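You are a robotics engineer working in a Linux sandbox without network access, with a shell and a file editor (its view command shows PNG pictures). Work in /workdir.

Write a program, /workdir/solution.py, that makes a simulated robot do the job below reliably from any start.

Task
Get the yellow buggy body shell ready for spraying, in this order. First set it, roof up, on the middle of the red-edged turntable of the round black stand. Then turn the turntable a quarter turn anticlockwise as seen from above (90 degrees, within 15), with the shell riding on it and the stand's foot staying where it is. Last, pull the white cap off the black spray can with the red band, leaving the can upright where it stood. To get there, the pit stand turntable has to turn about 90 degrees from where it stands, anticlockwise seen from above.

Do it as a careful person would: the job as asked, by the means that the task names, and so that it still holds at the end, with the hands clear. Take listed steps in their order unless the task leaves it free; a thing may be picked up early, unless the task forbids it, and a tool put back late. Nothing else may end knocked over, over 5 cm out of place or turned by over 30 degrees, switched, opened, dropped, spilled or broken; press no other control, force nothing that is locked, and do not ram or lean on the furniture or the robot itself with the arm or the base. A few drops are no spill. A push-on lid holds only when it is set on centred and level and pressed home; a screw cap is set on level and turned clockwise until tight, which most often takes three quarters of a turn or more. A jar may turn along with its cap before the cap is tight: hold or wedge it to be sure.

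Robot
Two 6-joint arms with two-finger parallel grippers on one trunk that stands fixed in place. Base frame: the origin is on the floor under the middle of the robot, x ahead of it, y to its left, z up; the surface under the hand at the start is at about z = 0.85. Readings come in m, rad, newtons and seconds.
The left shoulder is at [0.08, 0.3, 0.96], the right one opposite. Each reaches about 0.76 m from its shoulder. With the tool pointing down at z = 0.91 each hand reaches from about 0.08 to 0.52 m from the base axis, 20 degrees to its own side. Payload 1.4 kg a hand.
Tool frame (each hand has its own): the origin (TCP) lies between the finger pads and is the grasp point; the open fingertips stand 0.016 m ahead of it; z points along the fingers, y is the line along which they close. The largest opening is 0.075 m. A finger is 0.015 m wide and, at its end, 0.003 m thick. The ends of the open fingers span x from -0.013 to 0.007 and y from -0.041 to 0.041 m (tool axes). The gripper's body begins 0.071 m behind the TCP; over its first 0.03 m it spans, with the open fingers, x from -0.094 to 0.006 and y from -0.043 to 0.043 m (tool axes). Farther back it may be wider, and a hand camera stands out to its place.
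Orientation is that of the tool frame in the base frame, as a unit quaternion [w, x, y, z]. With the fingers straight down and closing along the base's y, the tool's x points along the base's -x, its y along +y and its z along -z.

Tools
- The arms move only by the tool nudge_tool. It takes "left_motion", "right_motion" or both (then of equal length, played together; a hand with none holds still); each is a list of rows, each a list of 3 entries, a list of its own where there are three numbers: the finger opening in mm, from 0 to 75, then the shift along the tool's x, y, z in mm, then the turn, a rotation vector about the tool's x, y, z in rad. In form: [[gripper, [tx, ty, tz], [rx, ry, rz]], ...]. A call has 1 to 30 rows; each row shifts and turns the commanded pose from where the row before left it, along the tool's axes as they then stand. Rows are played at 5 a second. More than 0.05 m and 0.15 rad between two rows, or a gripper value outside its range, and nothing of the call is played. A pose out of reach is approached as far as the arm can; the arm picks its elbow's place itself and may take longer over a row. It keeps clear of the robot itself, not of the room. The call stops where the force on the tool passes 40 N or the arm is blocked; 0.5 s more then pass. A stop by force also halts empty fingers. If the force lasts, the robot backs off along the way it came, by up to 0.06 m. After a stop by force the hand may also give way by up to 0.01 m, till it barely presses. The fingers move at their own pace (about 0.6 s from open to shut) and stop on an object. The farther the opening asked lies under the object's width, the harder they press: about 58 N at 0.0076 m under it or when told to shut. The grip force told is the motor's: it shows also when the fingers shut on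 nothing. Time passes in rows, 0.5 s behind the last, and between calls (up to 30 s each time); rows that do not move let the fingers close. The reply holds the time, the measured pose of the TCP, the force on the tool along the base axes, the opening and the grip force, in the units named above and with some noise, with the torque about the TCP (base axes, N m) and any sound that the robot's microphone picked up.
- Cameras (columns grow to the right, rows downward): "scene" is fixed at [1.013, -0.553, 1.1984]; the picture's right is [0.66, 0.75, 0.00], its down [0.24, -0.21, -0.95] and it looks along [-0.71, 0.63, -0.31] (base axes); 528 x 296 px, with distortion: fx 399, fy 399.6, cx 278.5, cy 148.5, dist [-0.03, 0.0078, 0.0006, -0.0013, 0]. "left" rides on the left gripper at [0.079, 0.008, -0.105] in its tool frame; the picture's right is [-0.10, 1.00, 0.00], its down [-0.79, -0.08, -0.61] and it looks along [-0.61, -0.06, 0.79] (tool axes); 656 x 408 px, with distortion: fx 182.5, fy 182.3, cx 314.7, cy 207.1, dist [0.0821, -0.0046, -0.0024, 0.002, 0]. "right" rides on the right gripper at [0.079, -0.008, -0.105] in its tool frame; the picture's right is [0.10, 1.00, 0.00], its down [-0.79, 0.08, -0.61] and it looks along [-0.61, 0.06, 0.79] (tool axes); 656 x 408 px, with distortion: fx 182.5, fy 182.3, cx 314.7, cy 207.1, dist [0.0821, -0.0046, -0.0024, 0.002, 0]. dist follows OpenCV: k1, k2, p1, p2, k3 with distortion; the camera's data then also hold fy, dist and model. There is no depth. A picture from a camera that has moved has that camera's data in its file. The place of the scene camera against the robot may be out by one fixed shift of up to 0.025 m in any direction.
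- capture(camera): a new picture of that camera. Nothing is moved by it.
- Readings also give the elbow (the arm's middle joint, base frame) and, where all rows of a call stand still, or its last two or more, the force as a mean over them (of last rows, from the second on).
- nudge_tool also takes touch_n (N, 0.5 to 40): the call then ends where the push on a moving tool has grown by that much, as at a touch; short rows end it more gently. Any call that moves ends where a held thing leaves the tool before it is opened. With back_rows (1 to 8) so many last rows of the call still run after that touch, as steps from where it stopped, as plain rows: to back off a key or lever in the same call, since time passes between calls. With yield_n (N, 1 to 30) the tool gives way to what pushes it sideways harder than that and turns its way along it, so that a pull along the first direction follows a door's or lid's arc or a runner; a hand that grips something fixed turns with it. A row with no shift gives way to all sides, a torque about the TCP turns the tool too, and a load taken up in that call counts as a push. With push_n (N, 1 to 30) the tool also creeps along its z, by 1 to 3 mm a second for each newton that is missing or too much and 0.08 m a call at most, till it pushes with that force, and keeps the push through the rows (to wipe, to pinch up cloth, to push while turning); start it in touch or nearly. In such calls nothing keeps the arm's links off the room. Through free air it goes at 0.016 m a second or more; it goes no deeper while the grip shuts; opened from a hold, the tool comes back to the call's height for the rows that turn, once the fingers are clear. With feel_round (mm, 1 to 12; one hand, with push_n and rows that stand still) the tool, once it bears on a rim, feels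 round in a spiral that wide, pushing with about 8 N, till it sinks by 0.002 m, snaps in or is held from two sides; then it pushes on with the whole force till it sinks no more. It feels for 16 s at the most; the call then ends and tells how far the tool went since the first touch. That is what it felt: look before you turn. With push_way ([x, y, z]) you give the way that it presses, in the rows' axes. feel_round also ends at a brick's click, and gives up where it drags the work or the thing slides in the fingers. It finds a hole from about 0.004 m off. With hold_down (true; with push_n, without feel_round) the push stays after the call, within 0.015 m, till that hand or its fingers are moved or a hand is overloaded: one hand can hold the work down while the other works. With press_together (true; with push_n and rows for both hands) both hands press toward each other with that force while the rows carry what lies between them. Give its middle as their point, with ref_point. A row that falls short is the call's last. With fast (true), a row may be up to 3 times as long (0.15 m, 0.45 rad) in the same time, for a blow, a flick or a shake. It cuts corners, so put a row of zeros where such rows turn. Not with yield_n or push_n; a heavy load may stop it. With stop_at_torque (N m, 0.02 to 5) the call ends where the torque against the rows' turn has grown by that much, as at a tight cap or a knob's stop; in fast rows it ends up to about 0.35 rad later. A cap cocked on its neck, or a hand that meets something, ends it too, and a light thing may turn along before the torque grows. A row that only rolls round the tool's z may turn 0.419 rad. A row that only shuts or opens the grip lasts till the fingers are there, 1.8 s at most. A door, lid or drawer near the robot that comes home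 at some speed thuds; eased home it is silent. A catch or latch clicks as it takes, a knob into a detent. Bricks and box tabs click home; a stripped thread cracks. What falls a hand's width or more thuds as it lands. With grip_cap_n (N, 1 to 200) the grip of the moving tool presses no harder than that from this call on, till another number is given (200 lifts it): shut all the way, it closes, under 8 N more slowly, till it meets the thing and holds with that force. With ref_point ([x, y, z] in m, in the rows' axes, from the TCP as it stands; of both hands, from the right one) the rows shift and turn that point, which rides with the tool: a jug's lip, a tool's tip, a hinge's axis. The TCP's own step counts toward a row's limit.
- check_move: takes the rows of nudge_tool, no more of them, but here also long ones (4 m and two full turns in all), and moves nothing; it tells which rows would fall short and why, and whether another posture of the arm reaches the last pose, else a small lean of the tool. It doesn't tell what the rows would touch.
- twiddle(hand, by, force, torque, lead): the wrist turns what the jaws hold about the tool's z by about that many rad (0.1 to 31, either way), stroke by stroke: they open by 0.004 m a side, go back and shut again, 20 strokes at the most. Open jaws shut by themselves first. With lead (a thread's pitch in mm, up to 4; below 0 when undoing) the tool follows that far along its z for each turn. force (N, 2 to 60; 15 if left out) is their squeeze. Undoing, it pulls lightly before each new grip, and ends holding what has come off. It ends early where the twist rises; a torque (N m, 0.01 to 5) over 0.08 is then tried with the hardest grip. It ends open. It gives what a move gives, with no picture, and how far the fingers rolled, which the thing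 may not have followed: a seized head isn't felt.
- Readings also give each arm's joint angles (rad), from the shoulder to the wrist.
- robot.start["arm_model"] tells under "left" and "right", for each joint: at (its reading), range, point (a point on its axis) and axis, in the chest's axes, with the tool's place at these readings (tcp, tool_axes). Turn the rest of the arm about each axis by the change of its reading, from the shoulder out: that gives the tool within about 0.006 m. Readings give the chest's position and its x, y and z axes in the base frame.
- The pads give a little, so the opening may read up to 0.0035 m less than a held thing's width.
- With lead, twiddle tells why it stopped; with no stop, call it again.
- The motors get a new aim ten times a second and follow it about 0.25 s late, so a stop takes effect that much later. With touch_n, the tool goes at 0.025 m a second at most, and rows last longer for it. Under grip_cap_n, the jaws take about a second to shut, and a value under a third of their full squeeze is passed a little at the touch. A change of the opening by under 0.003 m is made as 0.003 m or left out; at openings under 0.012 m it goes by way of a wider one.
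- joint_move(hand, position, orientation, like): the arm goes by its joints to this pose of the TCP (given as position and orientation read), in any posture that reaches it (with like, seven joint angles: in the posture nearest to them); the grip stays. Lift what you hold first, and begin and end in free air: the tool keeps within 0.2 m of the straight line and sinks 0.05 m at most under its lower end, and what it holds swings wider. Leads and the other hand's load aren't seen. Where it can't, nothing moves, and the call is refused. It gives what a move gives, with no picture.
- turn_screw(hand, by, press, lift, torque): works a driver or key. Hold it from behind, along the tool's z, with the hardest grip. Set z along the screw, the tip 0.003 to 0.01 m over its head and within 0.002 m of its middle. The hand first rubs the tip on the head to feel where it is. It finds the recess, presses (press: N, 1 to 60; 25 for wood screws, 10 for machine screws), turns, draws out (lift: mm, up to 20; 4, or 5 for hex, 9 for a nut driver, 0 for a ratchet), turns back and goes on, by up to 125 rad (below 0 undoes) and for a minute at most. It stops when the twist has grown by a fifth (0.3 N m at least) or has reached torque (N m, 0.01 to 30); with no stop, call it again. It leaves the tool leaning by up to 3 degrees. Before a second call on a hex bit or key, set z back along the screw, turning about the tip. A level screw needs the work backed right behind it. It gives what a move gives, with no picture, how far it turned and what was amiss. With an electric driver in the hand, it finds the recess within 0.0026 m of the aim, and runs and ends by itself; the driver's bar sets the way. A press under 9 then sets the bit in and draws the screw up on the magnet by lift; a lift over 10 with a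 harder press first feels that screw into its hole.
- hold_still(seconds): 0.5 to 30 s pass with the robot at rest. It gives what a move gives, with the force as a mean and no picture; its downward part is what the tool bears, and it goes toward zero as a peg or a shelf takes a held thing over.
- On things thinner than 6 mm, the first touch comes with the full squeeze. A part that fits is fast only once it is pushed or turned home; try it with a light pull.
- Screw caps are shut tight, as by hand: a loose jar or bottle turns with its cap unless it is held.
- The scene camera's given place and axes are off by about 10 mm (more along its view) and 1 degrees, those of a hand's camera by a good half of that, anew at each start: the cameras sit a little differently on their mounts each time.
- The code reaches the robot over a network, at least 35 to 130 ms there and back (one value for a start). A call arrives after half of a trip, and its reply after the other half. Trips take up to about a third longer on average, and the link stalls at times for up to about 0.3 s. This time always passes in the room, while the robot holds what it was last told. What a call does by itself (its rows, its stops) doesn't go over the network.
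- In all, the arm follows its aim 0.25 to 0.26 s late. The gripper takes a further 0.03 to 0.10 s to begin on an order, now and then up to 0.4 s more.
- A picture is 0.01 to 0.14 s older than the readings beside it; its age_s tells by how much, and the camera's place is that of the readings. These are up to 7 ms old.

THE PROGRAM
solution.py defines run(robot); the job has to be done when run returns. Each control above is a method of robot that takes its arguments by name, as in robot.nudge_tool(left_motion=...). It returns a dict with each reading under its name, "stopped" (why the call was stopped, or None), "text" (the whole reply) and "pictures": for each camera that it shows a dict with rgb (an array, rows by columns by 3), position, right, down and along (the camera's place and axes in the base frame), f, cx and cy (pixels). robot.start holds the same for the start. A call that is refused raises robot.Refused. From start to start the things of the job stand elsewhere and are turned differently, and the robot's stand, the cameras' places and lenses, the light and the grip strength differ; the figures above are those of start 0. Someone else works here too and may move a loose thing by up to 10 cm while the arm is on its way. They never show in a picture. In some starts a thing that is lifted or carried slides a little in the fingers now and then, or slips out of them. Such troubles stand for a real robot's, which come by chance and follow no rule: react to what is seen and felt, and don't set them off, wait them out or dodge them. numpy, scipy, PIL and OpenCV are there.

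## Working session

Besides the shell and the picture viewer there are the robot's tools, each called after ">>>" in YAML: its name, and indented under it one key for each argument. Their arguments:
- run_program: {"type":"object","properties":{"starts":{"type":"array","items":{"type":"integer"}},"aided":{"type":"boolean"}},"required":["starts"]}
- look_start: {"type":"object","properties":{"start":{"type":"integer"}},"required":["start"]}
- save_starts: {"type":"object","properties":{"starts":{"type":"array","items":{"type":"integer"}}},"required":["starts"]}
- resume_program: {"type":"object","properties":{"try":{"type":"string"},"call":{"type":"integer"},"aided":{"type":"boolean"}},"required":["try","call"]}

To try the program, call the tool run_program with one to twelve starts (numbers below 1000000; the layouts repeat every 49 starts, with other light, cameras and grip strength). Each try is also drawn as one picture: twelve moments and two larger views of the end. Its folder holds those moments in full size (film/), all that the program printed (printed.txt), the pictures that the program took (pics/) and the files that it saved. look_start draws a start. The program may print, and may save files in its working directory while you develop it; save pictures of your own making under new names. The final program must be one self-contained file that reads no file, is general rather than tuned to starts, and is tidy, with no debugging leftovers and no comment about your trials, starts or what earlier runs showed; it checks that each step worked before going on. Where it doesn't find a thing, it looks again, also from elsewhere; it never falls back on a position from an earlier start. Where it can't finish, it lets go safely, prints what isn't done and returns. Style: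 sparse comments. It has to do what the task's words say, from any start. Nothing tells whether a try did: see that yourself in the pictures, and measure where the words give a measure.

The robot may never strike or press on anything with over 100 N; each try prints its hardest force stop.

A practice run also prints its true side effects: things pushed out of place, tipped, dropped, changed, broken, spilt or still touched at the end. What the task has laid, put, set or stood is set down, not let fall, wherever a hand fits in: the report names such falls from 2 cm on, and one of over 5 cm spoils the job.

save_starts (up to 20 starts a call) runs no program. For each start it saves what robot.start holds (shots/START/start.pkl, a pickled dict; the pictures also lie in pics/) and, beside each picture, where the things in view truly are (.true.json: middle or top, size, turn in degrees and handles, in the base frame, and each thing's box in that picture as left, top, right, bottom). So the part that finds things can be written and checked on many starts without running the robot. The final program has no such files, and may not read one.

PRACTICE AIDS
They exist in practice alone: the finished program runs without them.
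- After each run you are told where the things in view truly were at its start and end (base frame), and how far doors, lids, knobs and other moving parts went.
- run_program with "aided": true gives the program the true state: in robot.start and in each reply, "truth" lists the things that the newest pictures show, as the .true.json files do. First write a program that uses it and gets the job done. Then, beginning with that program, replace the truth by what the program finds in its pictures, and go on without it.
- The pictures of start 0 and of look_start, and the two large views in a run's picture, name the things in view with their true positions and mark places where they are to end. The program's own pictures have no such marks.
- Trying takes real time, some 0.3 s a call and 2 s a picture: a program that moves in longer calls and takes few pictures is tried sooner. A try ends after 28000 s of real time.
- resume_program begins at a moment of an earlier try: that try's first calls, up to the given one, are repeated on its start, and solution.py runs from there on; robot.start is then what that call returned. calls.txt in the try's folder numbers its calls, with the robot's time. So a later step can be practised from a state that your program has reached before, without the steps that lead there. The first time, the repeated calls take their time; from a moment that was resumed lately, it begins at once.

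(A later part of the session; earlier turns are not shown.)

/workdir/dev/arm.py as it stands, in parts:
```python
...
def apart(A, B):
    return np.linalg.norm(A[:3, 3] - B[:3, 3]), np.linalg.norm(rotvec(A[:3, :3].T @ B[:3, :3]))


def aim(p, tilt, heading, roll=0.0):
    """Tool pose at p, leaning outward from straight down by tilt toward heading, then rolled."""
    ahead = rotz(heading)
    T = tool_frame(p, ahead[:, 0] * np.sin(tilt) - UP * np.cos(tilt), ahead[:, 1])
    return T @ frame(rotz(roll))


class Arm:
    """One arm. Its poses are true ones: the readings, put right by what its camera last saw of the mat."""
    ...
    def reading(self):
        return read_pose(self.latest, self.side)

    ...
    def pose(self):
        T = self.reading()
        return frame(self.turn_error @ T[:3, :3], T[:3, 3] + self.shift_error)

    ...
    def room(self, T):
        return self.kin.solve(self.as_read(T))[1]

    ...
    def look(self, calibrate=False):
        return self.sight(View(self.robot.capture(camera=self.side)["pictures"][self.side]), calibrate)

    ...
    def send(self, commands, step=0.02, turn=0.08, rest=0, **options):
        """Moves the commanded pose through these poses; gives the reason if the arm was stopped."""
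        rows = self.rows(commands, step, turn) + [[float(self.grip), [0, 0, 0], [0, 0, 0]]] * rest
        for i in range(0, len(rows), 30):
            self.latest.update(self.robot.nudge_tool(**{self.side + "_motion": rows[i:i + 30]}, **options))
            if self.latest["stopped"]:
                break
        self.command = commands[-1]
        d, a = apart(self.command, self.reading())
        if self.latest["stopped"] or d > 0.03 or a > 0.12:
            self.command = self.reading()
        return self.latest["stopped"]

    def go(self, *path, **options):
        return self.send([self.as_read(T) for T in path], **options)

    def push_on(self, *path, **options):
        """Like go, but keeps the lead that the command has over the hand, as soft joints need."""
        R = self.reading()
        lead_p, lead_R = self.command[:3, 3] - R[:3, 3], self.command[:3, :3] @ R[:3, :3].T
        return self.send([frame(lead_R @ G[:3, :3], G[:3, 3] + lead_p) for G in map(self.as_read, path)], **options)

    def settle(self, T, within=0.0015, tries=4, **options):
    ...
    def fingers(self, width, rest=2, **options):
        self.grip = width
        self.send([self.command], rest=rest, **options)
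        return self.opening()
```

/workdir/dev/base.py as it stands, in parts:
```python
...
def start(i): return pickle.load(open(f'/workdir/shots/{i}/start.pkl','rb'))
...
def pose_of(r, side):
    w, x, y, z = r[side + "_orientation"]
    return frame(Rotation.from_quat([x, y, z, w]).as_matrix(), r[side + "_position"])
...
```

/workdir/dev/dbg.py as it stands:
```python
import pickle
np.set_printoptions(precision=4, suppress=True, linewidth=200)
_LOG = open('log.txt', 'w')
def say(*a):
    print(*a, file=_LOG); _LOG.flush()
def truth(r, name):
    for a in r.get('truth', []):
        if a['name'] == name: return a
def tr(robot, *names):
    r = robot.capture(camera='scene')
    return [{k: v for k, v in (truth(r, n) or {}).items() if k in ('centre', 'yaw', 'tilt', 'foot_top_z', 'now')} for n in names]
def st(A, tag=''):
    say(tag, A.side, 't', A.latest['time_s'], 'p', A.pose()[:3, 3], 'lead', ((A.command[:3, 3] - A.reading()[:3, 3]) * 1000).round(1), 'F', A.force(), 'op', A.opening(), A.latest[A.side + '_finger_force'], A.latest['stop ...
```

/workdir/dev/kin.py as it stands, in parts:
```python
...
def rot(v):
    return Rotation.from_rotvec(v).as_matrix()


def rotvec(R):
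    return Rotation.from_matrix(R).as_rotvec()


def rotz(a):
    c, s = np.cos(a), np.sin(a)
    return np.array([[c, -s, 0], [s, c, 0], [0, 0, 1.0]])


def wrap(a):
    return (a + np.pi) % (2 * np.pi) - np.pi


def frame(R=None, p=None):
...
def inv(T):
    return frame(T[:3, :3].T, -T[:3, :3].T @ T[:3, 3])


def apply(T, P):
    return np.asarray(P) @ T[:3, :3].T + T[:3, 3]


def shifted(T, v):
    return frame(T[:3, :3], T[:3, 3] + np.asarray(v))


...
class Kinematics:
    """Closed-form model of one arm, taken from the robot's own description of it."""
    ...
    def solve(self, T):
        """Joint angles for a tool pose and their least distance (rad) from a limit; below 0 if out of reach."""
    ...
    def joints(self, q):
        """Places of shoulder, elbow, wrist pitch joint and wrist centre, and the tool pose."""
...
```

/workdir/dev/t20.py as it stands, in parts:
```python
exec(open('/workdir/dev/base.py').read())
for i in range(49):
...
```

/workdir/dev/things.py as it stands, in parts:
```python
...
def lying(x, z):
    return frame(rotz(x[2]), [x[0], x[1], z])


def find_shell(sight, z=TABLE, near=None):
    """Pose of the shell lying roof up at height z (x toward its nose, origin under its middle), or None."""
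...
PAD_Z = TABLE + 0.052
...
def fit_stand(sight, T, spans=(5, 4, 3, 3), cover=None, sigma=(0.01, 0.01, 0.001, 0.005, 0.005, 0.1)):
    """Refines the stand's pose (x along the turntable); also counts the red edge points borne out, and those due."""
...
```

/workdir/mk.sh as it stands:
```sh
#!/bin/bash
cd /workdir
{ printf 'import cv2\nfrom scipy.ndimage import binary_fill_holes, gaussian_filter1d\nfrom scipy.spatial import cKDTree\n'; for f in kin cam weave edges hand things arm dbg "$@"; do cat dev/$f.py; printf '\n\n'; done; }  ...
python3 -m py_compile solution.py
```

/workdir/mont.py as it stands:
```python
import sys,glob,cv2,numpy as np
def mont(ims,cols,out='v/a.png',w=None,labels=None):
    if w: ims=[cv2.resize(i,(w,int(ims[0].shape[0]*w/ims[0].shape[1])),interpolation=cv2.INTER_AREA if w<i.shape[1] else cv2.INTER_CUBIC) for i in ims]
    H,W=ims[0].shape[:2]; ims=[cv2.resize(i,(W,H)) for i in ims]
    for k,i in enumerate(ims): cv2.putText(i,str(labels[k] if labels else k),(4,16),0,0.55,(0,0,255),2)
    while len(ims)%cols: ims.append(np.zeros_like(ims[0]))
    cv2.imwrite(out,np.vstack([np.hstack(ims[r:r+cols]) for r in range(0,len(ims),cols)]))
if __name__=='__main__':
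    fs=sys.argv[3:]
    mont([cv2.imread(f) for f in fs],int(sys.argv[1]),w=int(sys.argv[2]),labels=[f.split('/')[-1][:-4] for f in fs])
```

View /workdir/v/a.png

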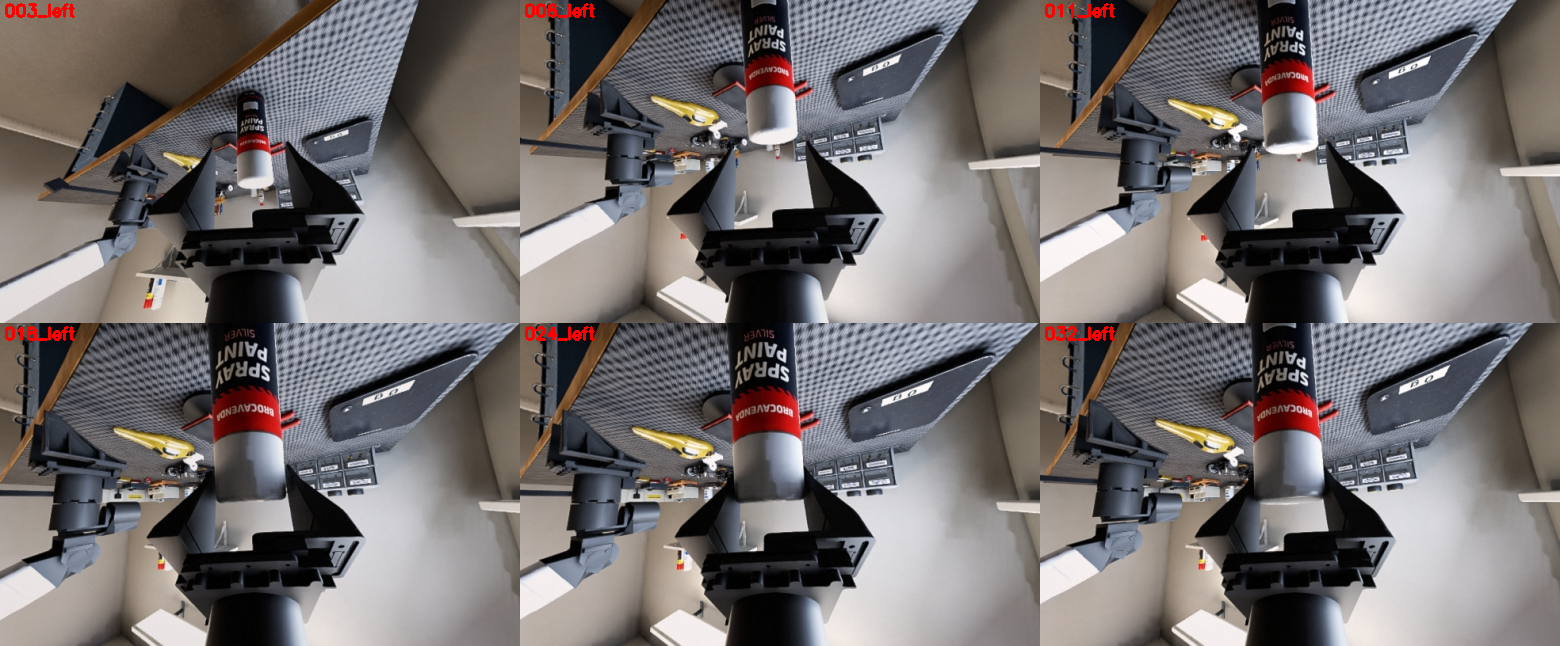

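View /workdir/runs/008_start5/film.png

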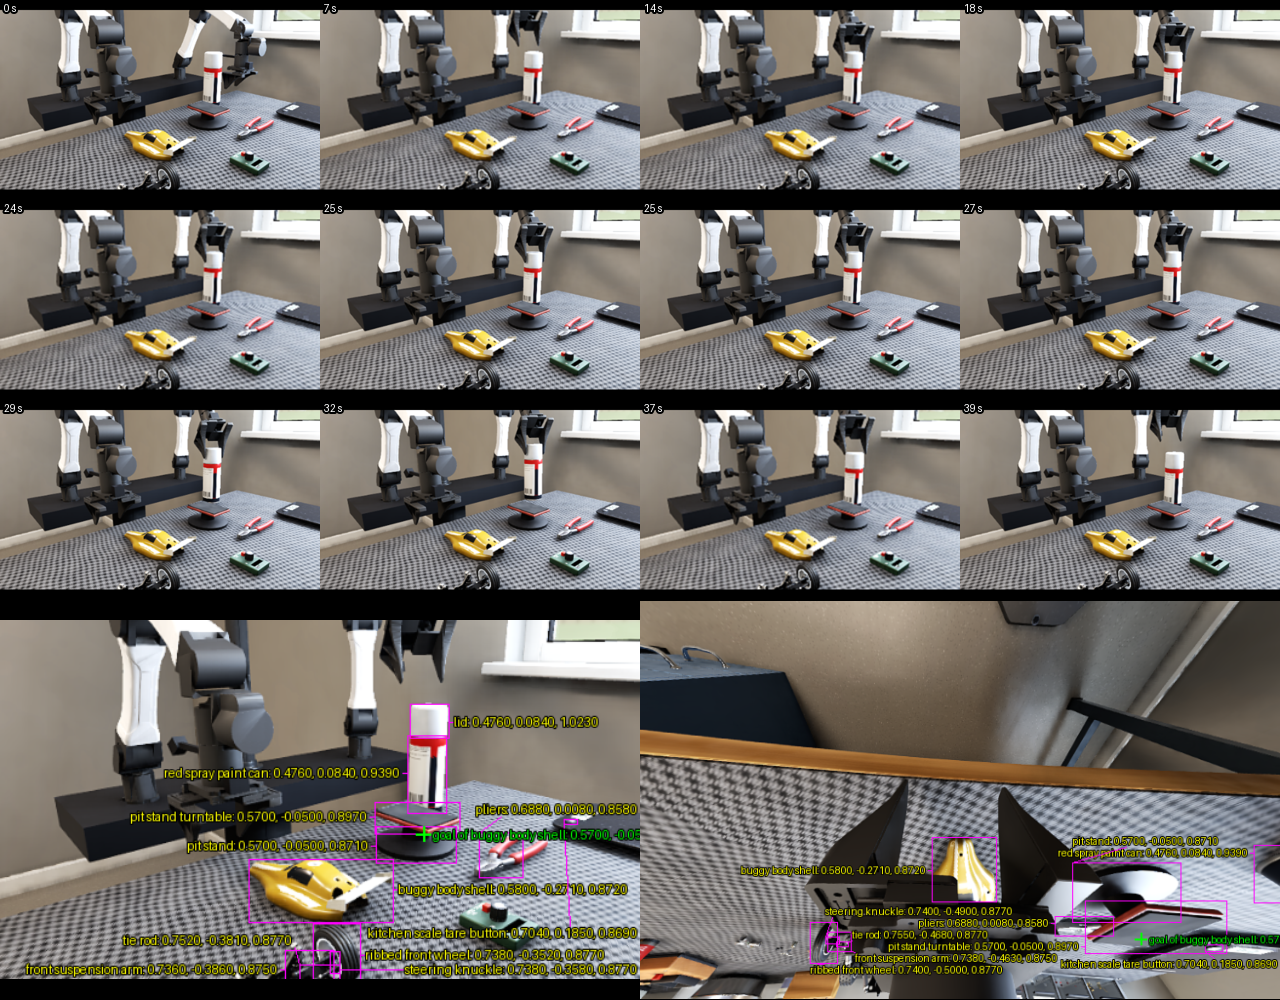

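```bash
cd /workdir; cat >> dev/dbg.py <<'E'
_REC = []
_send = Arm.send
def _logged(self, commands, *a, **k):
    r = _send(self, commands, *a, **k)
    _REC.append((self.side, commands[-1], self.command.copy(), {k: v for k, v in self.latest.items() if k not in ('pictures', 'truth', 'arm_model')}))
    pickle.dump(_REC, open('rec.pkl', 'wb'))
    return r
Arm.send = _logged
E
python3 - <<'E'
import re
s=open('/workdir/dev/arm.py').read()
s=s.replace('''        d, a = apart(self.command, self.reading())
        if self.latest["stopped"] or d > 0.03 or a > 0.12:
''','''        if self.latest["stopped"]:
''')
open('/workdir/dev/arm.py','w').write(s)
E
cat > dev/e5.py <<'E'
def tshell(robot):
    t = truth(robot.capture(camera='scene'), 'buggy body shell')
    return t['centre'], t['yaw'], t['tilt']
def run(robot):
    latest = dict(robot.start)
    R = Arm(robot, 'right', latest)
    c = np.array(truth(robot.start, 'buggy body shell')['centre'])
    R.go(shifted(R.pose(), [0, 0, 0.07]))
    V = aim([c[0] - 0.05, c[1], 0.97], 0.45, 0)
    R.go(V)
    S = find_shell(R.look(True))
    for s, h, lean in [(-0.010, 0.042, 0), (-0.010, 0.047, 0), (-0.010, 0.053, 0), (-0.03, 0.042, 0), (-0.048, 0.04, 0), (0.008, 0.042, 0), (0.06, 0.022, 0), (0.08, 0.022, 0), (-0.01, 0.047, 0.26)]:
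        head = np.arctan2(S[1, 0], S[0, 0]); head = head if abs(head) < np.pi / 2 else wrap(head + np.pi)
        G = aim(apply(S, [s, 0, h]), 0.6, head)
        G[:3, :3] = rot(rotz(head)[:, 0] * lean) @ G[:3, :3]
        R.go(shifted(G, [0, 0, 0.04])); R.look(); R.push_on(shifted(G, [0, 0, 0.006]), step=0.008); R.settle(G)
        say('---', s, h, lean, 'in shell', (apply(inv(S), R.pose()[:3, 3]) * 1000).round(1), tshell(robot))
        for cap in (4, 10):
            R.fingers(0, rest=6, grip_cap_n=cap); st(R, f'shut {cap}')
        say(tshell(robot))
        R.go(shifted(G, [0, 0, 0.025]), step=0.006); st(R, 'lift'); R.look(); say(tshell(robot))
        R.go(shifted(G, [0, 0, -0.003]), step=0.006)
        R.fingers(75)
        R.go(shifted(G, [0, 0, 0.05]), V)
        S = find_shell(R.look())
E
./mk.sh e5
```

```text
(no output)
```

>>> run_program:
  starts: [2]
  aided: true

```text
start 2: the program ran to its end; ended at 175 s after 146 calls; force stops 0; side effects: none; picture: runs/009_start2/film.png
truly, at the start (base frame, m): buggy body shell middle [0.538, -0.158, 0.872], turned -94.0 degrees; pit stand top top [0.52, 0.0, 0.902], turned -90.0 degrees; pit stand turntable middle [0.52, 0.0, 0.897], turned to -0.0 degrees (shut 0.0, open 360.0); red spray paint can middle [0.468, 0.209, 0.939], turned -73.0 degrees; lid middle [0.468, 0.209, 1.023], turned -73.0 degrees; ribbed front wheel middle [0.688, -0.302, 0.877], turned -3.0 degrees; front suspension arm middle [0.686, -0.336, 0.875], turned to -0.1 degrees (shut -2.0, open 11.0); pit stand middle [0.52, 0.0, 0.871], turned -90.0 degrees; ribbed front wheel middle [0.69, -0.45, 0.877], turned 0.0 degrees; kitchen scale tare button middle [0.654, 0.235, 0.869], slid to -0.0 (shut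 0.0, open 0.002); servo lead middle [0.763, -0.334, 0.872]; servo tester switch middle [0.722, -0.111, 0.868], slid to 0.0 (shut 0.0, open 0.008); servo tester knob middle [0.739, -0.115, 0.872], turned to -0.0 degrees (shut -70.0, open 70.0); servo tester middle [0.74, -0.115, 0.86], turned -90.0 degrees; pliers middle [0.638, 0.058, 0.858], turned -84.0 degrees; battery strap middle [0.795, -0.371, 0.885], turned to -0.0 degrees (shut 0.0, open 115.0)
truly, at the end (base frame, m): buggy body shell middle [0.546, -0.168, 0.872], turned -89.0 degrees; pit stand top top [0.52, 0.0, 0.902], turned -90.0 degrees; pit stand turntable middle [0.52, 0.0, 0.897], turned to -0.0 degrees (shut 0.0, open 360.0); red spray paint can middle [0.468, 0.209, 0.939], turned -73.0 degrees; pit stand middle [0.52, 0.0, 0.871], turned -90.0 degrees; lid middle [0.468, 0.209, 1.023], turned -73.0 degrees; servo tester switch middle [0.722, -0.111, 0.868], slid to 0.0 (shut 0.0, open 0.008); ribbed front wheel middle [0.688, -0.302, 0.877], turned -3.0 degrees; servo tester knob middle [0.739, -0.115, 0.872], turned to -0.0 degrees (shut -70.0, open 70.0); servo tester middle [0.74, -0.115, 0.86], turned -90.0 degrees; front suspension arm middle [0.686, -0.336, 0.875], turned to -0.1 degrees (shut -2.0, open 11.0); tie rod middle [0.702, -0.331, 0.877], slid to -0.0 (shut -0.007, open 0.007); pliers middle [0.638, 0.058, 0.858], turned -84.0 degrees; front suspension arm middle [0.688, -0.413, 0.875], turned to -0.1 degrees (shut -2.0, open 11.0); servo lead middle [0.763, -0.334, 0.872]; tie rod middle [0.705, -0.418, 0.877], slid to -0.0 (shut -0.007, open 0.007)
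truly, parts that move: pit stand turntable turns from 0 (shut) to 360 (open) degrees: -0 at the start, -0 to -0 on the way, -0 at the end; front suspension arm turns from -2 (shut) to 11 (open) degrees: -0.1 at the start, -0.1 to -0.1 on the way, -0.1 at the end; kitchen scale tare button slides from 0 (shut) to 2 (open) mm: -0 at the start, -0 to -0 on the way, -0 at the end; servo tester switch slides from 0 (shut) to 8 (open) mm: 0 at the start, 0 to 0 on the way, 0 at the end; servo tester knob turns from -70 (shut) to 70 (open) degrees: -0 at the start, -0 to -0 on the way, -0 at the end; battery strap turns from 0 (shut) to 115 (open) degrees: -0 at the start, -0 to -0 on the way, -0 at the end; front suspension arm turns from -2 (shut) to 11 (open) degrees: -0.1 at the start, -0.1 to -0.1 on the way, -0.1 at the end; front suspension arm turns from -2 (shut) to 11 (open) degrees: -0.1 at the start, -0.1 to -0.1 on the way, -0.1 at the end
```

```bash
cd /workdir; cut -c1-170 runs/009_start2/log.txt; python3 - <<'E'
import pickle
r=pickle.load(open('/workdir/runs/009_start2/rec.pkl','rb'))
print(r[6][3]['text']); print(r[6][3].keys())
E
```

```text
--- -0.01 0.042 0 in shell [-10.1  -0.1  40.6] ([0.538, -0.158, 0.872], -94.0, 0)
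shut 4 right t 13.3 p [ 0.5496 -0.1594  0.8907] lead [ 0.5 -2.3 -3.8] F [-1.3  0.5  1.8] op 0.0478 3.5  
shut 10 right t 15.3 p [ 0.5493 -0.1598  0.8906] lead [ 0.8 -1.9 -3.7] F [-4.2 -1.7  0.6] op 0.047 5.6  
([0.538, -0.16, 0.873], -94.0, 1)
lift right t 17.1 p [ 0.5475 -0.1592  0.9053] lead [ 2.6  0.5 12.1] F [-0.6 -0.7 -3.4] op 0.047 5.9  
([0.536, -0.161, 0.887], -94.0, 2)
--- -0.01 0.047 0 in shell [-10.9   0.1  47.2] ([0.539, -0.16, 0.872], -94.0, 0)
shut 4 right t 33.3 p [ 0.5514 -0.1595  0.8974] lead [-0.  -0.4  0.4] F [1.4 0.1 0.7] op 0.0423 4.9  
shut 10 right t 35.2 p [ 0.5514 -0.1594  0.8973] lead [-0.  -0.5  0.5] F [1.8 0.8 0.4] op 0.0403 9.7  
([0.539, -0.16, 0.873], -94.0, 0)
lift right t 36.8 p [ 0.5482 -0.1602  0.9101] lead [ 2.8  0.4 12.6] F [ 0.3  0.8 -3. ] op 0.0403 9.4  
([0.535, -0.162, 0.885], -94.0, 1)
--- -0.01 0.053 0 in shell [-10.7   0.   52.2] ([0.538, -0.161, 0.872], -93.0, 0)
shut 4 right t 51.4 p [ 0.5504 -0.1616  0.9009] lead [ 0.2 -1.7 -4.8] F [-2.9 -1.5 -0.3] op 0.0386 5.8  
shut 10 right t 53.4 p [ 0.5505 -0.1617  0.9008] lead [ 0.1 -1.6 -4.7] F [-3.3 -0.5 -0.4] op 0.0386 6.2  
([0.538, -0.162, 0.872], -93.0, 0)
lift right t 55.2 p [ 0.5469 -0.1616  0.9163] lead [ 2.8  1.  12.3] F [ 0.1  0.6 -2.1] op 0.0386 6.0  
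([0.534, -0.163, 0.887], -93.0, 1)
--- -0.03 0.042 0 in shell [-29.2   1.4  40.4] ([0.537, -0.162, 0.872], -93.0, 0)
shut 4 right t 71.9 p [ 0.5666 -0.1632  0.8914] lead [ 0.7 -0.6 -3.4] F [-0.3 -0.2  0.1] op 0.0447 6.6  
shut 10 right t 73.9 p [ 0.5665 -0.1633  0.8913] lead [ 0.8 -0.5 -3.3] F [-1.2  0.1  0.3] op 0.0447 7.2  
([0.536, -0.163, 0.873], -93.0, 0)
lift right t 75.5 p [ 0.5658 -0.1625  0.9083] lead [2.  0.3 9.3] F [-1.7 -0.5 -3. ] op 0.0447 7.2  
([0.535, -0.163, 0.889], -93.0, 1)
--- -0.048 0.04 0 in shell [-48.8   0.6  39. ] ([0.537, -0.162, 0.872], -93.0, 0)
shut 4 right t 91.2 p [ 0.5886 -0.1636  0.8902] lead [-1.8 -2.5 -7. ] F [-2.2  0.   0.4] op 0.0389 4.6  
shut 10 right t 93.2 p [ 0.589  -0.1635  0.8905] lead [-2.2 -2.6 -7.3] F [4.2 1.1 3.6] op 0.0362 7.5  
([0.537, -0.162, 0.872], -93.0, 0)
lift right t 95.0 p [ 0.5852 -0.1635  0.9081] lead [2.  0.5 7.5] F [-2.7 -0.3 -2.2] op 0.036 6.4  
([0.534, -0.163, 0.883], -93.0, 6)
--- 0.008 0.042 0 in shell [ 8.   0.5 42.1] ([0.534, -0.162, 0.872], -93.0, 0)
shut 4 right t 110.1 p [ 0.5287 -0.1613  0.8894] lead [-0.4 -1.5 -3.7] F [-3.5 -1.7 -0.6] op 0.0444 6.1  
shut 10 right t 112.1 p [ 0.5288 -0.1612  0.8894] lead [-0.5 -1.6 -3.7] F [-4.5 -2.1 -0.5] op 0.0444 6.2  
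([0.535, -0.163, 0.872], -93.0, 0)
lift right t 113.9 p [ 0.5264 -0.1608  0.9072] lead [ 2.   0.8 10.5] F [-0.9  0.1 -2.9] op 0.0444 5.9  
([0.532, -0.164, 0.889], -93.0, 1)
--- 0.06 0.022 0 in shell [59.6  0.3 21.7] ([0.536, -0.163, 0.872], -93.0, 0)
shut 4 right t 128.4 p [ 0.479  -0.158   0.8755] lead [-1.7  0.1 -9.1] F [-0.4 -0.3  3.7] op 0.0264 5.8  
shut 10 right t 130.4 p [ 0.479  -0.158   0.8755] lead [-1.7  0.1 -9.1] F [1.1 0.  3.9] op 0.0264 5.4  
([0.542, -0.162, 0.872], -92.0, 0)
lift right t 132.7 p [ 0.4749 -0.1599  0.889 ] lead [0. 0. 0.] F [-5.3 -1.8 -1.3] op 0.0046 0.1 stopped in row 6 (right hand): the held thing left the tool; the commanded
([0.541, -0.163, 0.872], -92.0, 0)
--- 0.08 0.022 0 in shell [80.2 -0.2 21.8] ([0.542, -0.163, 0.872], -92.0, 0)
shut 4 right t 148.3 p [ 0.4629 -0.1611  0.8686] lead [-1.1  0.5 -2.4] F [-2.6 -1.1  0.2] op 0.0307 4.8  
shut 10 right t 150.2 p [ 0.4628 -0.1608  0.8686] lead [-1.   0.2 -2.4] F [-0.6 -0.7  0. ] op 0.031 7.1  
([0.542, -0.163, 0.872], -90.0, 0)
lift right t 152.0 p [ 0.4609 -0.1612  0.8894] lead [2.7 0.4 8.1] F [ 0.   0.4 -3.3] op 0.031 6.4  
([0.542, -0.164, 0.883], -90.0, 7)
--- -0.01 0.047 0.26 in shell [-9.  -0.6 46.4] ([0.544, -0.163, 0.872], -90.0, 0)
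shut 4 right t 165.9 p [ 0.5575 -0.1633  0.8975] lead [-2.1 -0.7 -8.2] F [-3.4 -0.7  2.5] op 0.0418 3.3  
shut 10 right t 167.9 p [ 0.5579 -0.1637  0.8989] lead [-2.5 -0.3 -9.6] F [-0.2 -1.3  2.3] op 0.0386 6.2  
([0.545, -0.157, 0.872], -90.0, 1)
lift right t 169.9 p [ 0.5547 -0.164   0.9107] lead [0. 0. 0.] F [ 1.4 -1.1 -2.6] op 0.0183 0.1 stopped in row 6 (right hand): the held thing left the tool; the commanded
([0.545, -0.155, 0.872], -90.0, 0)
time_s: 13.3
left_position: [0.3064, 0.3008, 0.885]
left_orientation: [0.003, -0.001, 1.0, -0.003]
left_force: [-0.2, 0.4, 0.3]
left_mean force: [0.1, 0.13, -0.11]
left_torque: [-0.02, -0.03, 0.0]
left_opening: 0.0751
left_finger_force: 0.1
left_joint angles: [-0.007, 0.136, 0.0, 2.065, 0.934, 1.564, -0.005]
left_elbow: [0.116, 0.3001, 1.222]
right_position: [0.5496, -0.1594, 0.8933]
right_orientation: [0.304, 0.042, 0.952, -0.014]
right_force: [-1.3, 0.5, 1.8]
right_mean force: [-1.6, -0.4, 0.6]
right_torque: [-0.09, 0.12, 0.02]
right_opening: 0.0478
right_finger_force: 3.5
right_joint angles: [0.328, 0.599, 0.0, 1.461, 0.506, 1.806, 0.346]
right_elbow: [0.22, -0.246, 1.1781]
right joints allow a turn about the tool's z of: [1.745, -2.443]
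chest position: [-0.0, 0.0002, 0.96]
chest axes: [[1.0, 0.0, 0.0001], [0.0, 1.0, 0.0], [-0.0001, 0.0, 1.0]]
dict_keys(['stopped', 'text', 'time_s', 'left_position', 'left_orientation', 'left_force', 'left_torque', 'left_opening', 'left_finger_force', 'left_joint angles', 'left_elbow', 'right_position', 'right_orientation', 'right_force', 'right_torque', 'right_opening', 'right_finger_force', 'right_joint angles', 'right_elbow', 'chest position', 'chest axes', "right joints allow a turn about the tool's z of", 'left_mean force', 'right_mean force'])
```

```bash
cd /workdir; cat > dev/t21.py <<'E'
exec(open('/workdir/dev/base.py').read())
s=start(2)
K=Kinematics(s['arm_model']['right'],frame(np.array(s['chest axes']).T,s['chest position']))
rec=pickle.load(open('/workdir/runs/009_start2/rec.pkl','rb'))
def jac(q):
    T=K.joints(q)[1]; J=[]
    for i in (0,1,3,4,5,6):
        d=np.zeros(7); d[i]=1e-5; U=K.joints(q+d)[1]
        J.append(np.r_[U[:3,3]-T[:3,3],rotvec(U[:3,:3]@T[:3,:3].T)]/1e-5)
    return np.array(J).T
A=[];B=[]
for side,c,c2,r in rec:
    if r['stopped']: print(r['stopped']); continue
    T=pose_of(r,side); q=K.solve(T)[0]; qc=K.solve(c)[0]
    tau=jac(q).T@np.r_[r[side+'_force'],r[side+'_torque']]
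    A.append(np.delete(qc-q,2)); B.append(tau)
A=np.array(A);B=np.array(B)
for j in range(6):
    p=np.polyfit(A[:,j],B[:,j],1); print(j,p,'lead range',A[:,j].min().round(4),A[:,j].max().round(4),'res',np.std(B[:,j]-np.polyval(p,A[:,j])).round(3))
import matplotlib; matplotlib.use('Agg'); import matplotlib.pyplot as plt
f,ax=plt.subplots(2,3,figsize=(13,7))
for j in range(6): ax.flat[j].plot(A[:,j],B[:,j],'.')
plt.savefig('v/a.png',dpi=80)
E
python3 dev/t21.py
```

```text
stopped in row 2 (right hand): the held thing left the tool; the commanded pose is now the measured one
stopped in row 6 (right hand): the held thing left the tool; the commanded pose is now the measured one
stopped in row 6 (right hand): the held thing left the tool; the commanded pose is now the measured one
0 [-32.5768   0.0035] lead range -0.0101 0.005 res 0.323
1 [-38.9865  -0.0913] lead range -0.0209 0.0298 res 0.832
2 [-80.6761   0.0756] lead range -0.02 0.0263 res 1.128
3 [12.191   0.1024] lead range -0.0383 0.022 res 0.895
4 [-3.6786 -0.0171] lead range -0.0138 0.0297 res 0.116
5 [-4.6353 -0.0021] lead range -0.0139 0.0088 res 0.075Traceback (most recent call last):
  File "/workdir/dev/t21.py", line 20, in <module>
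    import matplotlib; matplotlib.use('Agg'); import matplotlib.pyplot as plt
    ^^^^^^^^^^^^^^^^^
ModuleNotFoundError: No module named 'matplotlib'
```

```bash
cd /workdir; cat >> dev/dbg.py <<'E'
def tt(robot):
    r = robot.capture(camera='scene'); out = []
    for n in ('buggy body shell', 'pit stand', 'pit stand turntable'):
        t = truth(r, n) or {}
        out.append((t.get('now'),) if 'now' in t else (t.get('centre'), t.get('yaw'), t.get('tilt')))
    return out
E
cat > dev/e6.py <<'E'
def run(robot):
    latest = dict(robot.start)
    R = Arm(robot, 'right', latest)
    c = np.array(truth(robot.start, 'buggy body shell')['centre'])
    p = np.array(truth(robot.start, 'pit stand turntable')['centre'])
    R.go(shifted(R.pose(), [0, 0, 0.07]))
    R.go(aim([p[0] - 0.06, p[1] - 0.03, 1.0], 0.5, 0.45))
    P, good, due = fit_stand(R.look(True), lying([p[0], p[1], 0], 0), spans=(8, 6, 4, 3)); say('P', P[:3, 3], good, due, p)
    V = aim([c[0] - 0.06, c[1], 0.97], 0.55, 0)
    R.go(V)
    S = find_shell(R.look(True)); say('S', S[:3, 3], c)
    head = np.arctan2(S[1, 0], S[0, 0]); head = head if abs(head) < np.pi / 2 else wrap(head + np.pi)
    G = aim(apply(S, [-0.012, 0, 0.044]), 0.75, head)
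    R.go(shifted(G, [0, 0, 0.04])); R.look(); R.push_on(shifted(G, [0, 0, 0.006]), step=0.008); R.settle(G)
    R.fingers(0, rest=6, grip_cap_n=14); st(R, 'shut')
    held = inv(R.pose()) @ S
    R.go(shifted(G, [0, 0, 0.085]), step=0.01); st(R, 'lift'); R.look(); say(tt(robot))
    yaw = np.arctan2(S[1, 0], S[0, 0]) - head + 0.7
    D = lying([P[0, 3], P[1, 3], yaw], PAD_Z) @ inv(held)
    say('room', R.room(D))
    R.go(shifted(D, [0, 0, 0.03]), step=0.015); R.look(); R.settle(shifted(D, [0, 0, 0.015])); st(R, 'above'); R.look(); say(tt(robot))
    R.push_on(shifted(D, [0, 0, 0.004]), step=0.004); R.settle(shifted(D, [0, 0, -0.002]), tries=2); st(R, 'down'); R.look(); say(tt(robot))
    R.fingers(75); say(tt(robot))
    R.go(shifted(D, [0, 0, 0.05]), step=0.01)
    R.go(aim([p[0] - 0.08, p[1] - 0.02, 1.0], 0.5, 0.35)); R.look(); say(tt(robot))
    R.fingers(0, grip_cap_n=200)
    def at(deg, r=0.061, z=0.896):
        a = np.radians(deg); h = 0.25
        return aim(P[:3, 3] * [1, 1, 0] + [r * np.cos(a), r * np.sin(a), z] - 0.013 * rotz(h)[:, 0], 0.8, h)
    R.go(shifted(at(128, 0.07), [0, 0, 0.05])); R.look(); R.push_on(at(128, 0.07), step=0.008); R.settle(at(128, 0.07)); st(R, 'beside'); R.look(); say(tt(robot))
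    for deg in range(136, 232, 12):
        R.push_on(at(deg), step=0.004); R.settle(at(deg), tries=1); st(R, f'{deg}'); say(np.round((R.pose() - at(deg))[:3, 3] * 1000, 1), tt(robot))
        if deg % 24 == 4: R.look()
    R.go(shifted(at(228, 0.09), [0, 0, 0.0]), step=0.006)
    R.go(shifted(at(228, 0.09), [0, 0, 0.06])); R.fingers(75); R.look()
    R.go(aim([p[0] - 0.08, p[1] - 0.02, 1.0], 0.5, 0.35)); R.look(); say(tt(robot))
E
./mk.sh e6
```

```text
(no output)
```

>>> run_program:
  starts: [4]
  aided: true

```text
start 4: the program ran to its end; ended at 68 s after 74 calls; force stops 0; side effects: none; picture: runs/010_start4/film.png
truly, at the start (base frame, m): buggy body shell middle [0.627, -0.279, 0.872], turned -90.0 degrees; pit stand top top [0.57, -0.05, 0.902], turned -90.0 degrees; pit stand turntable middle [0.57, -0.05, 0.897], turned to -0.0 degrees (shut 0.0, open 360.0); red spray paint can middle [0.511, 0.163, 0.939], turned -139.0 degrees; lid middle [0.511, 0.163, 1.023], turned -139.0 degrees; pit stand middle [0.57, -0.05, 0.871], turned -90.0 degrees; kitchen scale tare button middle [0.704, 0.185, 0.869], slid to -0.0 (shut 0.0, open 0.002); ribbed front wheel middle [0.738, -0.352, 0.877], turned -3.0 degrees; steering knuckle middle [0.738, -0.358, 0.877], turned to -0.0 degrees (shut -25.0, open 25.0); front suspension arm middle [0.736, -0.386, 0.875], turned to -0.1 degrees (shut -2.0, open 11.0); tie rod middle [0.752, -0.381, 0.877], slid to -0.0 (shut -0.007, open 0.007); front suspension arm middle [0.738, -0.463, 0.875], turned to -0.1 degrees (shut -2.0, open 11.0); steering knuckle middle [0.74, -0.49, 0.877], turned to -0.0 degrees (shut -25.0, open 25.0); tie rod middle [0.755, -0.468, 0.877], slid to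 -0.0 (shut -0.007, open 0.007); ribbed front wheel middle [0.74, -0.5, 0.877], turned 0.0 degrees; kitchen scale middle [0.79, 0.24, 0.859], turned -90.0 degrees
truly, at the end (base frame, m): buggy body shell middle [0.57, -0.049, 0.924], turned 28.0 degrees; pit stand top top [0.57, -0.05, 0.902], turned -13.0 degrees; pit stand turntable middle [0.57, -0.05, 0.897], turned to 77.5 degrees (shut 0.0, open 360.0); red spray paint can middle [0.511, 0.163, 0.939], turned -139.0 degrees; pit stand middle [0.57, -0.05, 0.871], turned -90.0 degrees; lid middle [0.511, 0.163, 1.023], turned -139.0 degrees; pliers middle [0.688, 0.008, 0.858], turned -84.0 degrees; servo tester switch middle [0.772, -0.161, 0.868], slid to 0.0 (shut 0.0, open 0.008); servo tester knob middle [0.789, -0.165, 0.872], turned to -0.0 degrees (shut -70.0, open 70.0); servo tester middle [0.79, -0.165, 0.86], turned -90.0 degrees; wheel nut middle [0.738, -0.343, 0.878], turned -3.0 degrees; ribbed front wheel middle [0.738, -0.352, 0.877], turned -3.0 degrees; steering knuckle middle [0.738, -0.358, 0.877], turned to -0.0 degrees (shut -25.0, open 25.0); kitchen scale middle [0.79, 0.24, 0.859], turned -90.0 degrees; front suspension arm middle [0.736, -0.386, 0.875], turned to -0.1 degrees (shut -2.0, open 11.0); tie rod middle [0.752, -0.381, 0.877], slid to -0.0 (shut -0.007, open 0.007)
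truly, parts that move: pit stand turntable turns from 0 (shut) to 360 (open) degrees: -0 at the start, -0 to 77.5 on the way, 77.5 at the end; kitchen scale tare button slides from 0 (shut) to 2 (open) mm: -0 at the start, -0 to -0 on the way, -0 at the end; steering knuckle turns from -25 (shut) to 25 (open) degrees: -0 at the start, -0 to -0 on the way, -0 at the end; front suspension arm turns from -2 (shut) to 11 (open) degrees: -0.1 at the start, -0.1 to -0.1 on the way, -0.1 at the end; tie rod slides from -7 (shut) to 7 (open) mm: -0 at the start, -0 to -0 on the way, -0 at the end; front suspension arm turns from -2 (shut) to 11 (open) degrees: -0.1 at the start, -0.1 to -0.1 on the way, -0.1 at the end; steering knuckle turns from -25 (shut) to 25 (open) degrees: -0 at the start, -0 to -0 on the way, -0 at the end; servo tester switch slides from 0 (shut) to 8 (open) mm: 0 at the start, 0 to 0 on the way, 0 at the end
```

```bash
cd /workdir; cut -c1-170 runs/010_start4/log.txt; ls runs/010_start4/pics/*right.png | wc -l; python3 mont.py 4 400 $(ls runs/010_start4/pics/*right.png | tail -16)
```

```text
P [ 0.5687 -0.0496  0.0001] 24 36 [ 0.57  -0.05   0.897]
S [ 0.6281 -0.2811  0.8506] [ 0.627 -0.279  0.872]
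shut right t 19.7 p [ 0.64   -0.2809  0.8933] lead [ 1.  -0.6 -3.8] F [0.3 1.2 0.7] op 0.0425 10.6  
lift right t 22.2 p [ 0.6402 -0.2805  0.972 ] lead [-0.1 -0.6  7.5] F [-2.3 -0.6 -2.5] op 0.0425 10.8  
[([0.626, -0.279, 0.952], -90.0, 1), (None, None, None), (-0.0,)]
room 0.613432135337802
above right t 30.2 p [ 0.5783 -0.0412  0.9574] lead [-0.6  1.6  2.8] F [4.4 1.7 1. ] op 0.0425 10.8  
[([0.571, -0.05, 0.936], -49.0, 0), ([0.57, -0.05, 0.871], -90.0, 0), (-0.0,)]
down right t 33.0 p [ 0.5786 -0.0411  0.9448] lead [-1.9  0.8  2.2] F [3.8 2.  0.5] op 0.0425 11.4  
[([0.571, -0.049, 0.924], -49.0, 1), ([0.57, -0.05, 0.871], -90.0, 0), (0.0,)]
[([0.57, -0.049, 0.924], -49.0, 0), ([0.57, -0.05, 0.871], -90.0, 0), (0.1,)]
[([0.57, -0.049, 0.924], -49.0, 0), ([0.57, -0.05, 0.871], -90.0, 0), (0.1,)]
beside right t 46.6 p [0.513  0.0024 0.8946] lead [-1.4 -1.9 -6.9] F [-1.7  0.4  1.5] op 0.0 45.2  
[([0.57, -0.049, 0.924], -49.0, 0), ([0.57, -0.05, 0.871], -90.0, 0), (0.1,)]
136 right t 49.1 p [ 0.5125 -0.0098  0.8965] lead [ 1.3 -2.6  5.6] F [4.4 3.8 0.3] op 0.0 44.8  
[0.2 0.6 0.5] [([0.57, -0.049, 0.924], -47.0, 0), ([0.57, -0.05, 0.871], -90.0, 0), (1.8,)]
148 right t 50.5 p [ 0.5048 -0.0212  0.897 ] lead [ 0.9 -1.9  4.7] F [ 3.6  3.8 -0.8] op 0.0 45.7  
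[ 0.4 -0.7  1. ] [([0.57, -0.049, 0.924], -39.0, 0), ([0.57, -0.05, 0.871], -90.0, 0), (10.5,)]
160 right t 52.1 p [ 0.4995 -0.0315  0.8962] lead [ 0.2 -2.3  4.4] F [4.3 4.2 0.1] op 0.0 45.6  
[0.7 0.4 0.2] [([0.57, -0.049, 0.924], -30.0, 0), ([0.57, -0.05, 0.871], -90.0, 0), (19.6,)]
172 right t 53.5 p [ 0.4954 -0.0446  0.8965] lead [ 0.5 -2.   3.9] F [ 4.2  4.1 -0.3] op 0.0 45.2  
[-0.3 -0.3  0.5] [([0.57, -0.049, 0.924], -18.0, 0), ([0.57, -0.05, 0.871], -90.0, 0), (31.1,)]
184 right t 55.1 p [ 0.495  -0.0569  0.8964] lead [ 0.8 -2.1  3.5] F [ 4.6  3.5 -0.3] op 0.0 44.8  
[-0.3  0.1  0.4] [([0.57, -0.049, 0.924], -7.0, 0), ([0.57, -0.05, 0.871], -90.0, 0), (42.2,)]
196 right t 57.2 p [ 0.497  -0.0709  0.8957] lead [ 1.1 -0.6  5.5] F [3.8 2.3 0.1] op 0.0 45.5  
[-0.5 -1.3 -0.3] [([0.57, -0.049, 0.924], 5.0, 0), ([0.57, -0.05, 0.871], -90.0, 0), (54.5,)]
208 right t 58.6 p [ 0.5017 -0.0806  0.8957] lead [ 1.6 -1.4  5.7] F [-0.6  0.4 -0.1] op 0.0 45.3  
[-0.6  0.8 -0.3] [([0.57, -0.049, 0.924], 15.0, 0), ([0.57, -0.05, 0.871], -90.0, 0), (64.7,)]
220 right t 60.9 p [ 0.5082 -0.0932  0.8956] lead [4.  1.1 6.2] F [-4.2 -2.7 -1.1] op 0.0 45.2  
[-1.2 -1.2 -0.4] [([0.57, -0.049, 0.924], 27.0, 0), ([0.57, -0.05, 0.871], -90.0, 0), (76.2,)]
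[([0.57, -0.049, 0.924], 28.0, 0), ([0.57, -0.05, 0.871], -90.0, 0), (77.5,)]
17
```

View /workdir/v/a.png

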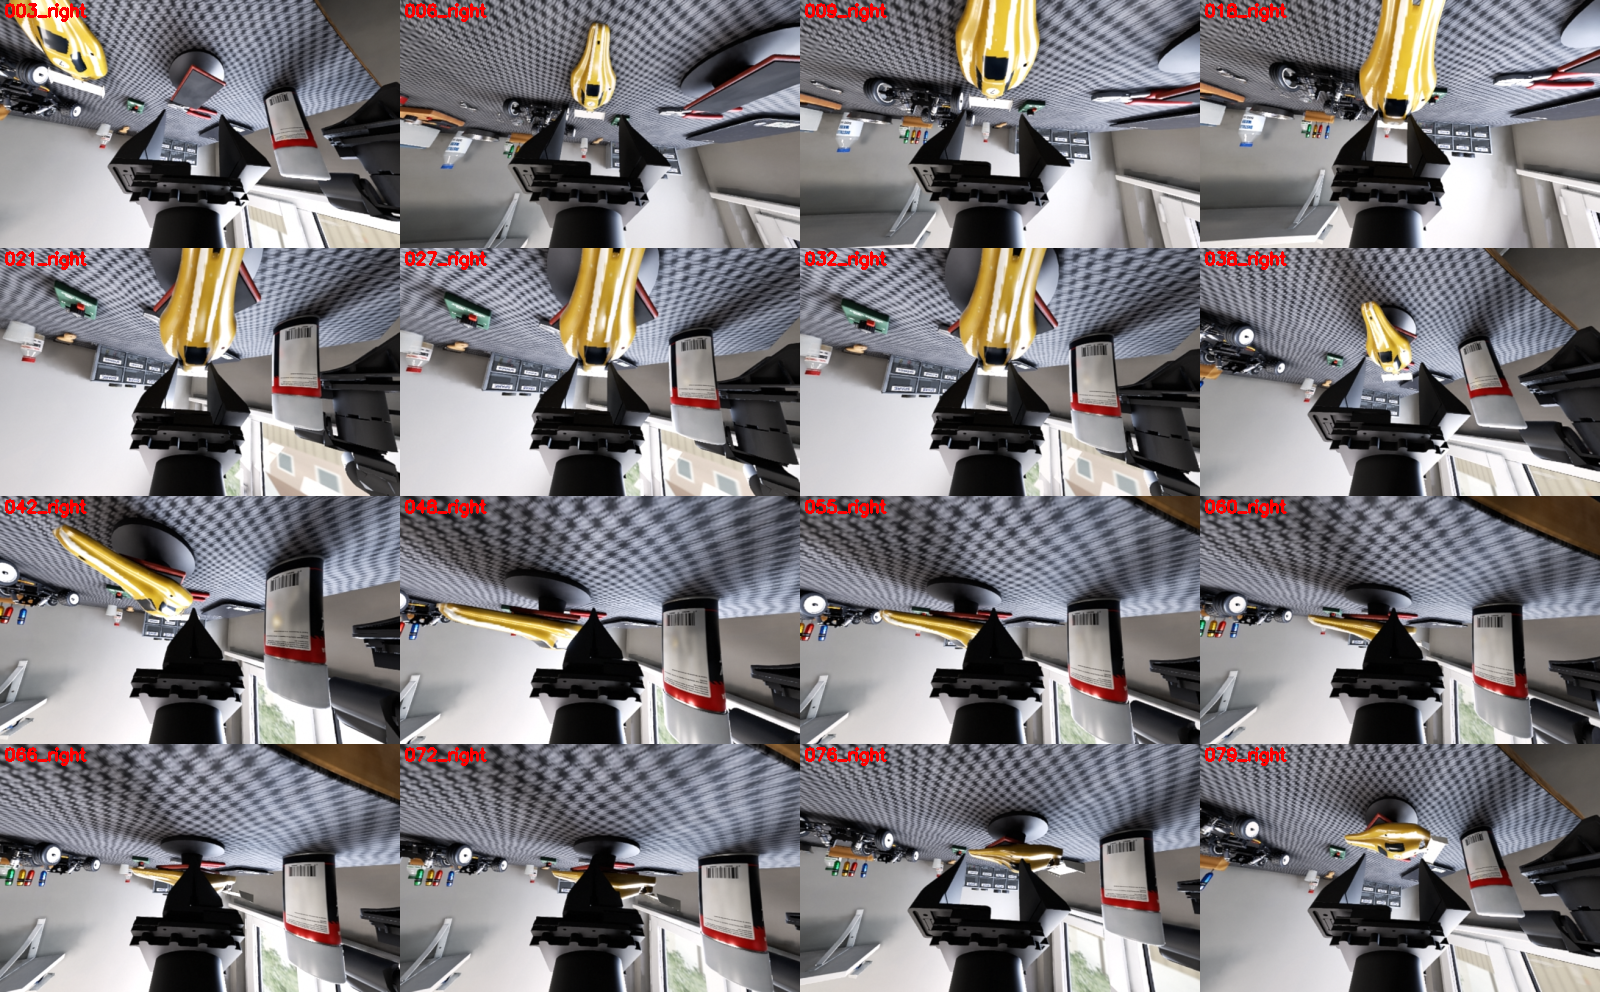

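View /workdir/runs/010_start4/film.png

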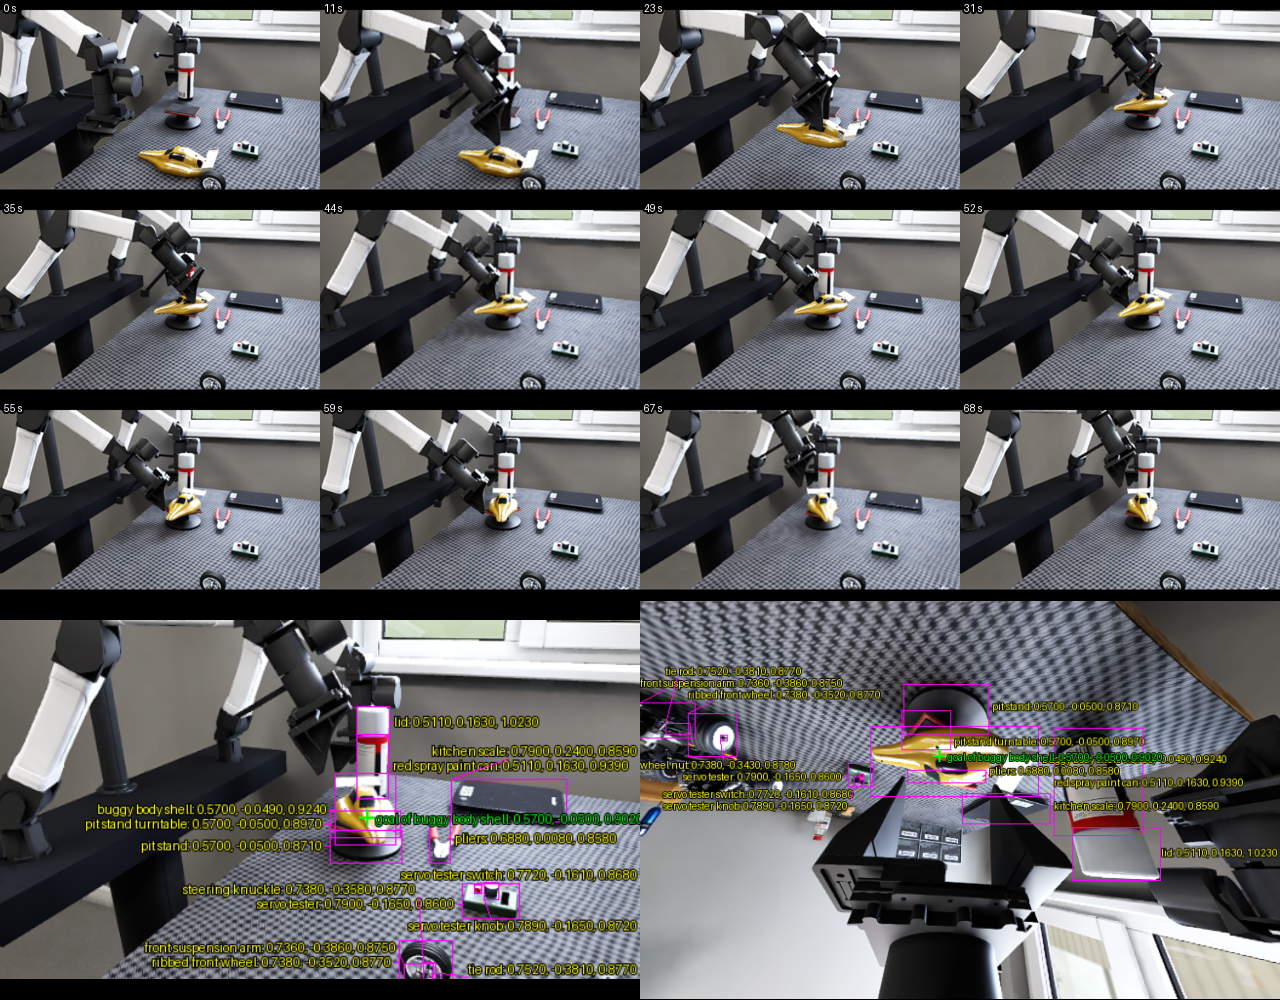

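```bash
cd /workdir; cat > dev/t22.py <<'E'
exec(open('/workdir/dev/base.py').read())
rec=pickle.load(open('/workdir/runs/010_start4/rec.pkl','rb'))
s=start(4)
K=Kinematics(s['arm_model']['right'],frame(np.array(s['chest axes']).T,s['chest position']))
print(K.length,K.offset,K.base,K.lead,K.bend)
fs=sorted(glob.glob('/workdir/runs/010_start4/pics/*scene.png')); print([f[-13:] for f in fs])
ims=[]
for f in [fs[0],fs[1],fs[5],fs[-1]]:
    im=cv2.imread(f); ims.append(cv2.resize((255*(im[:220,60:400]/255.)**0.6).astype(np.uint8),None,fx=2.4,fy=2.4,interpolation=cv2.INTER_CUBIC))
cv2.imwrite('v/a.png',np.vstack([np.hstack(ims[:2]),np.hstack(ims[2:])]))
E
python3 dev/t22.py
```

```text
[np.float64(0.2639923294332917), np.float64(0.2522701324316705), np.float64(0.07399094380476044)] [0.044  0.     0.1663] [ 0.06   -0.3002  0.9599] 0.02000024359862939 0.0006379167960890442
['000_scene.png', '019_scene.png', '028_scene.png', '033_scene.png', '035_scene.png', '039_scene.png', '049_scene.png', '052_scene.png', '054_scene.png', '057_scene.png', '059_scene.png', '062_scene.png', '065_scene.png', '068_scene.png', '071_scene.png', '080_scene.png']
```

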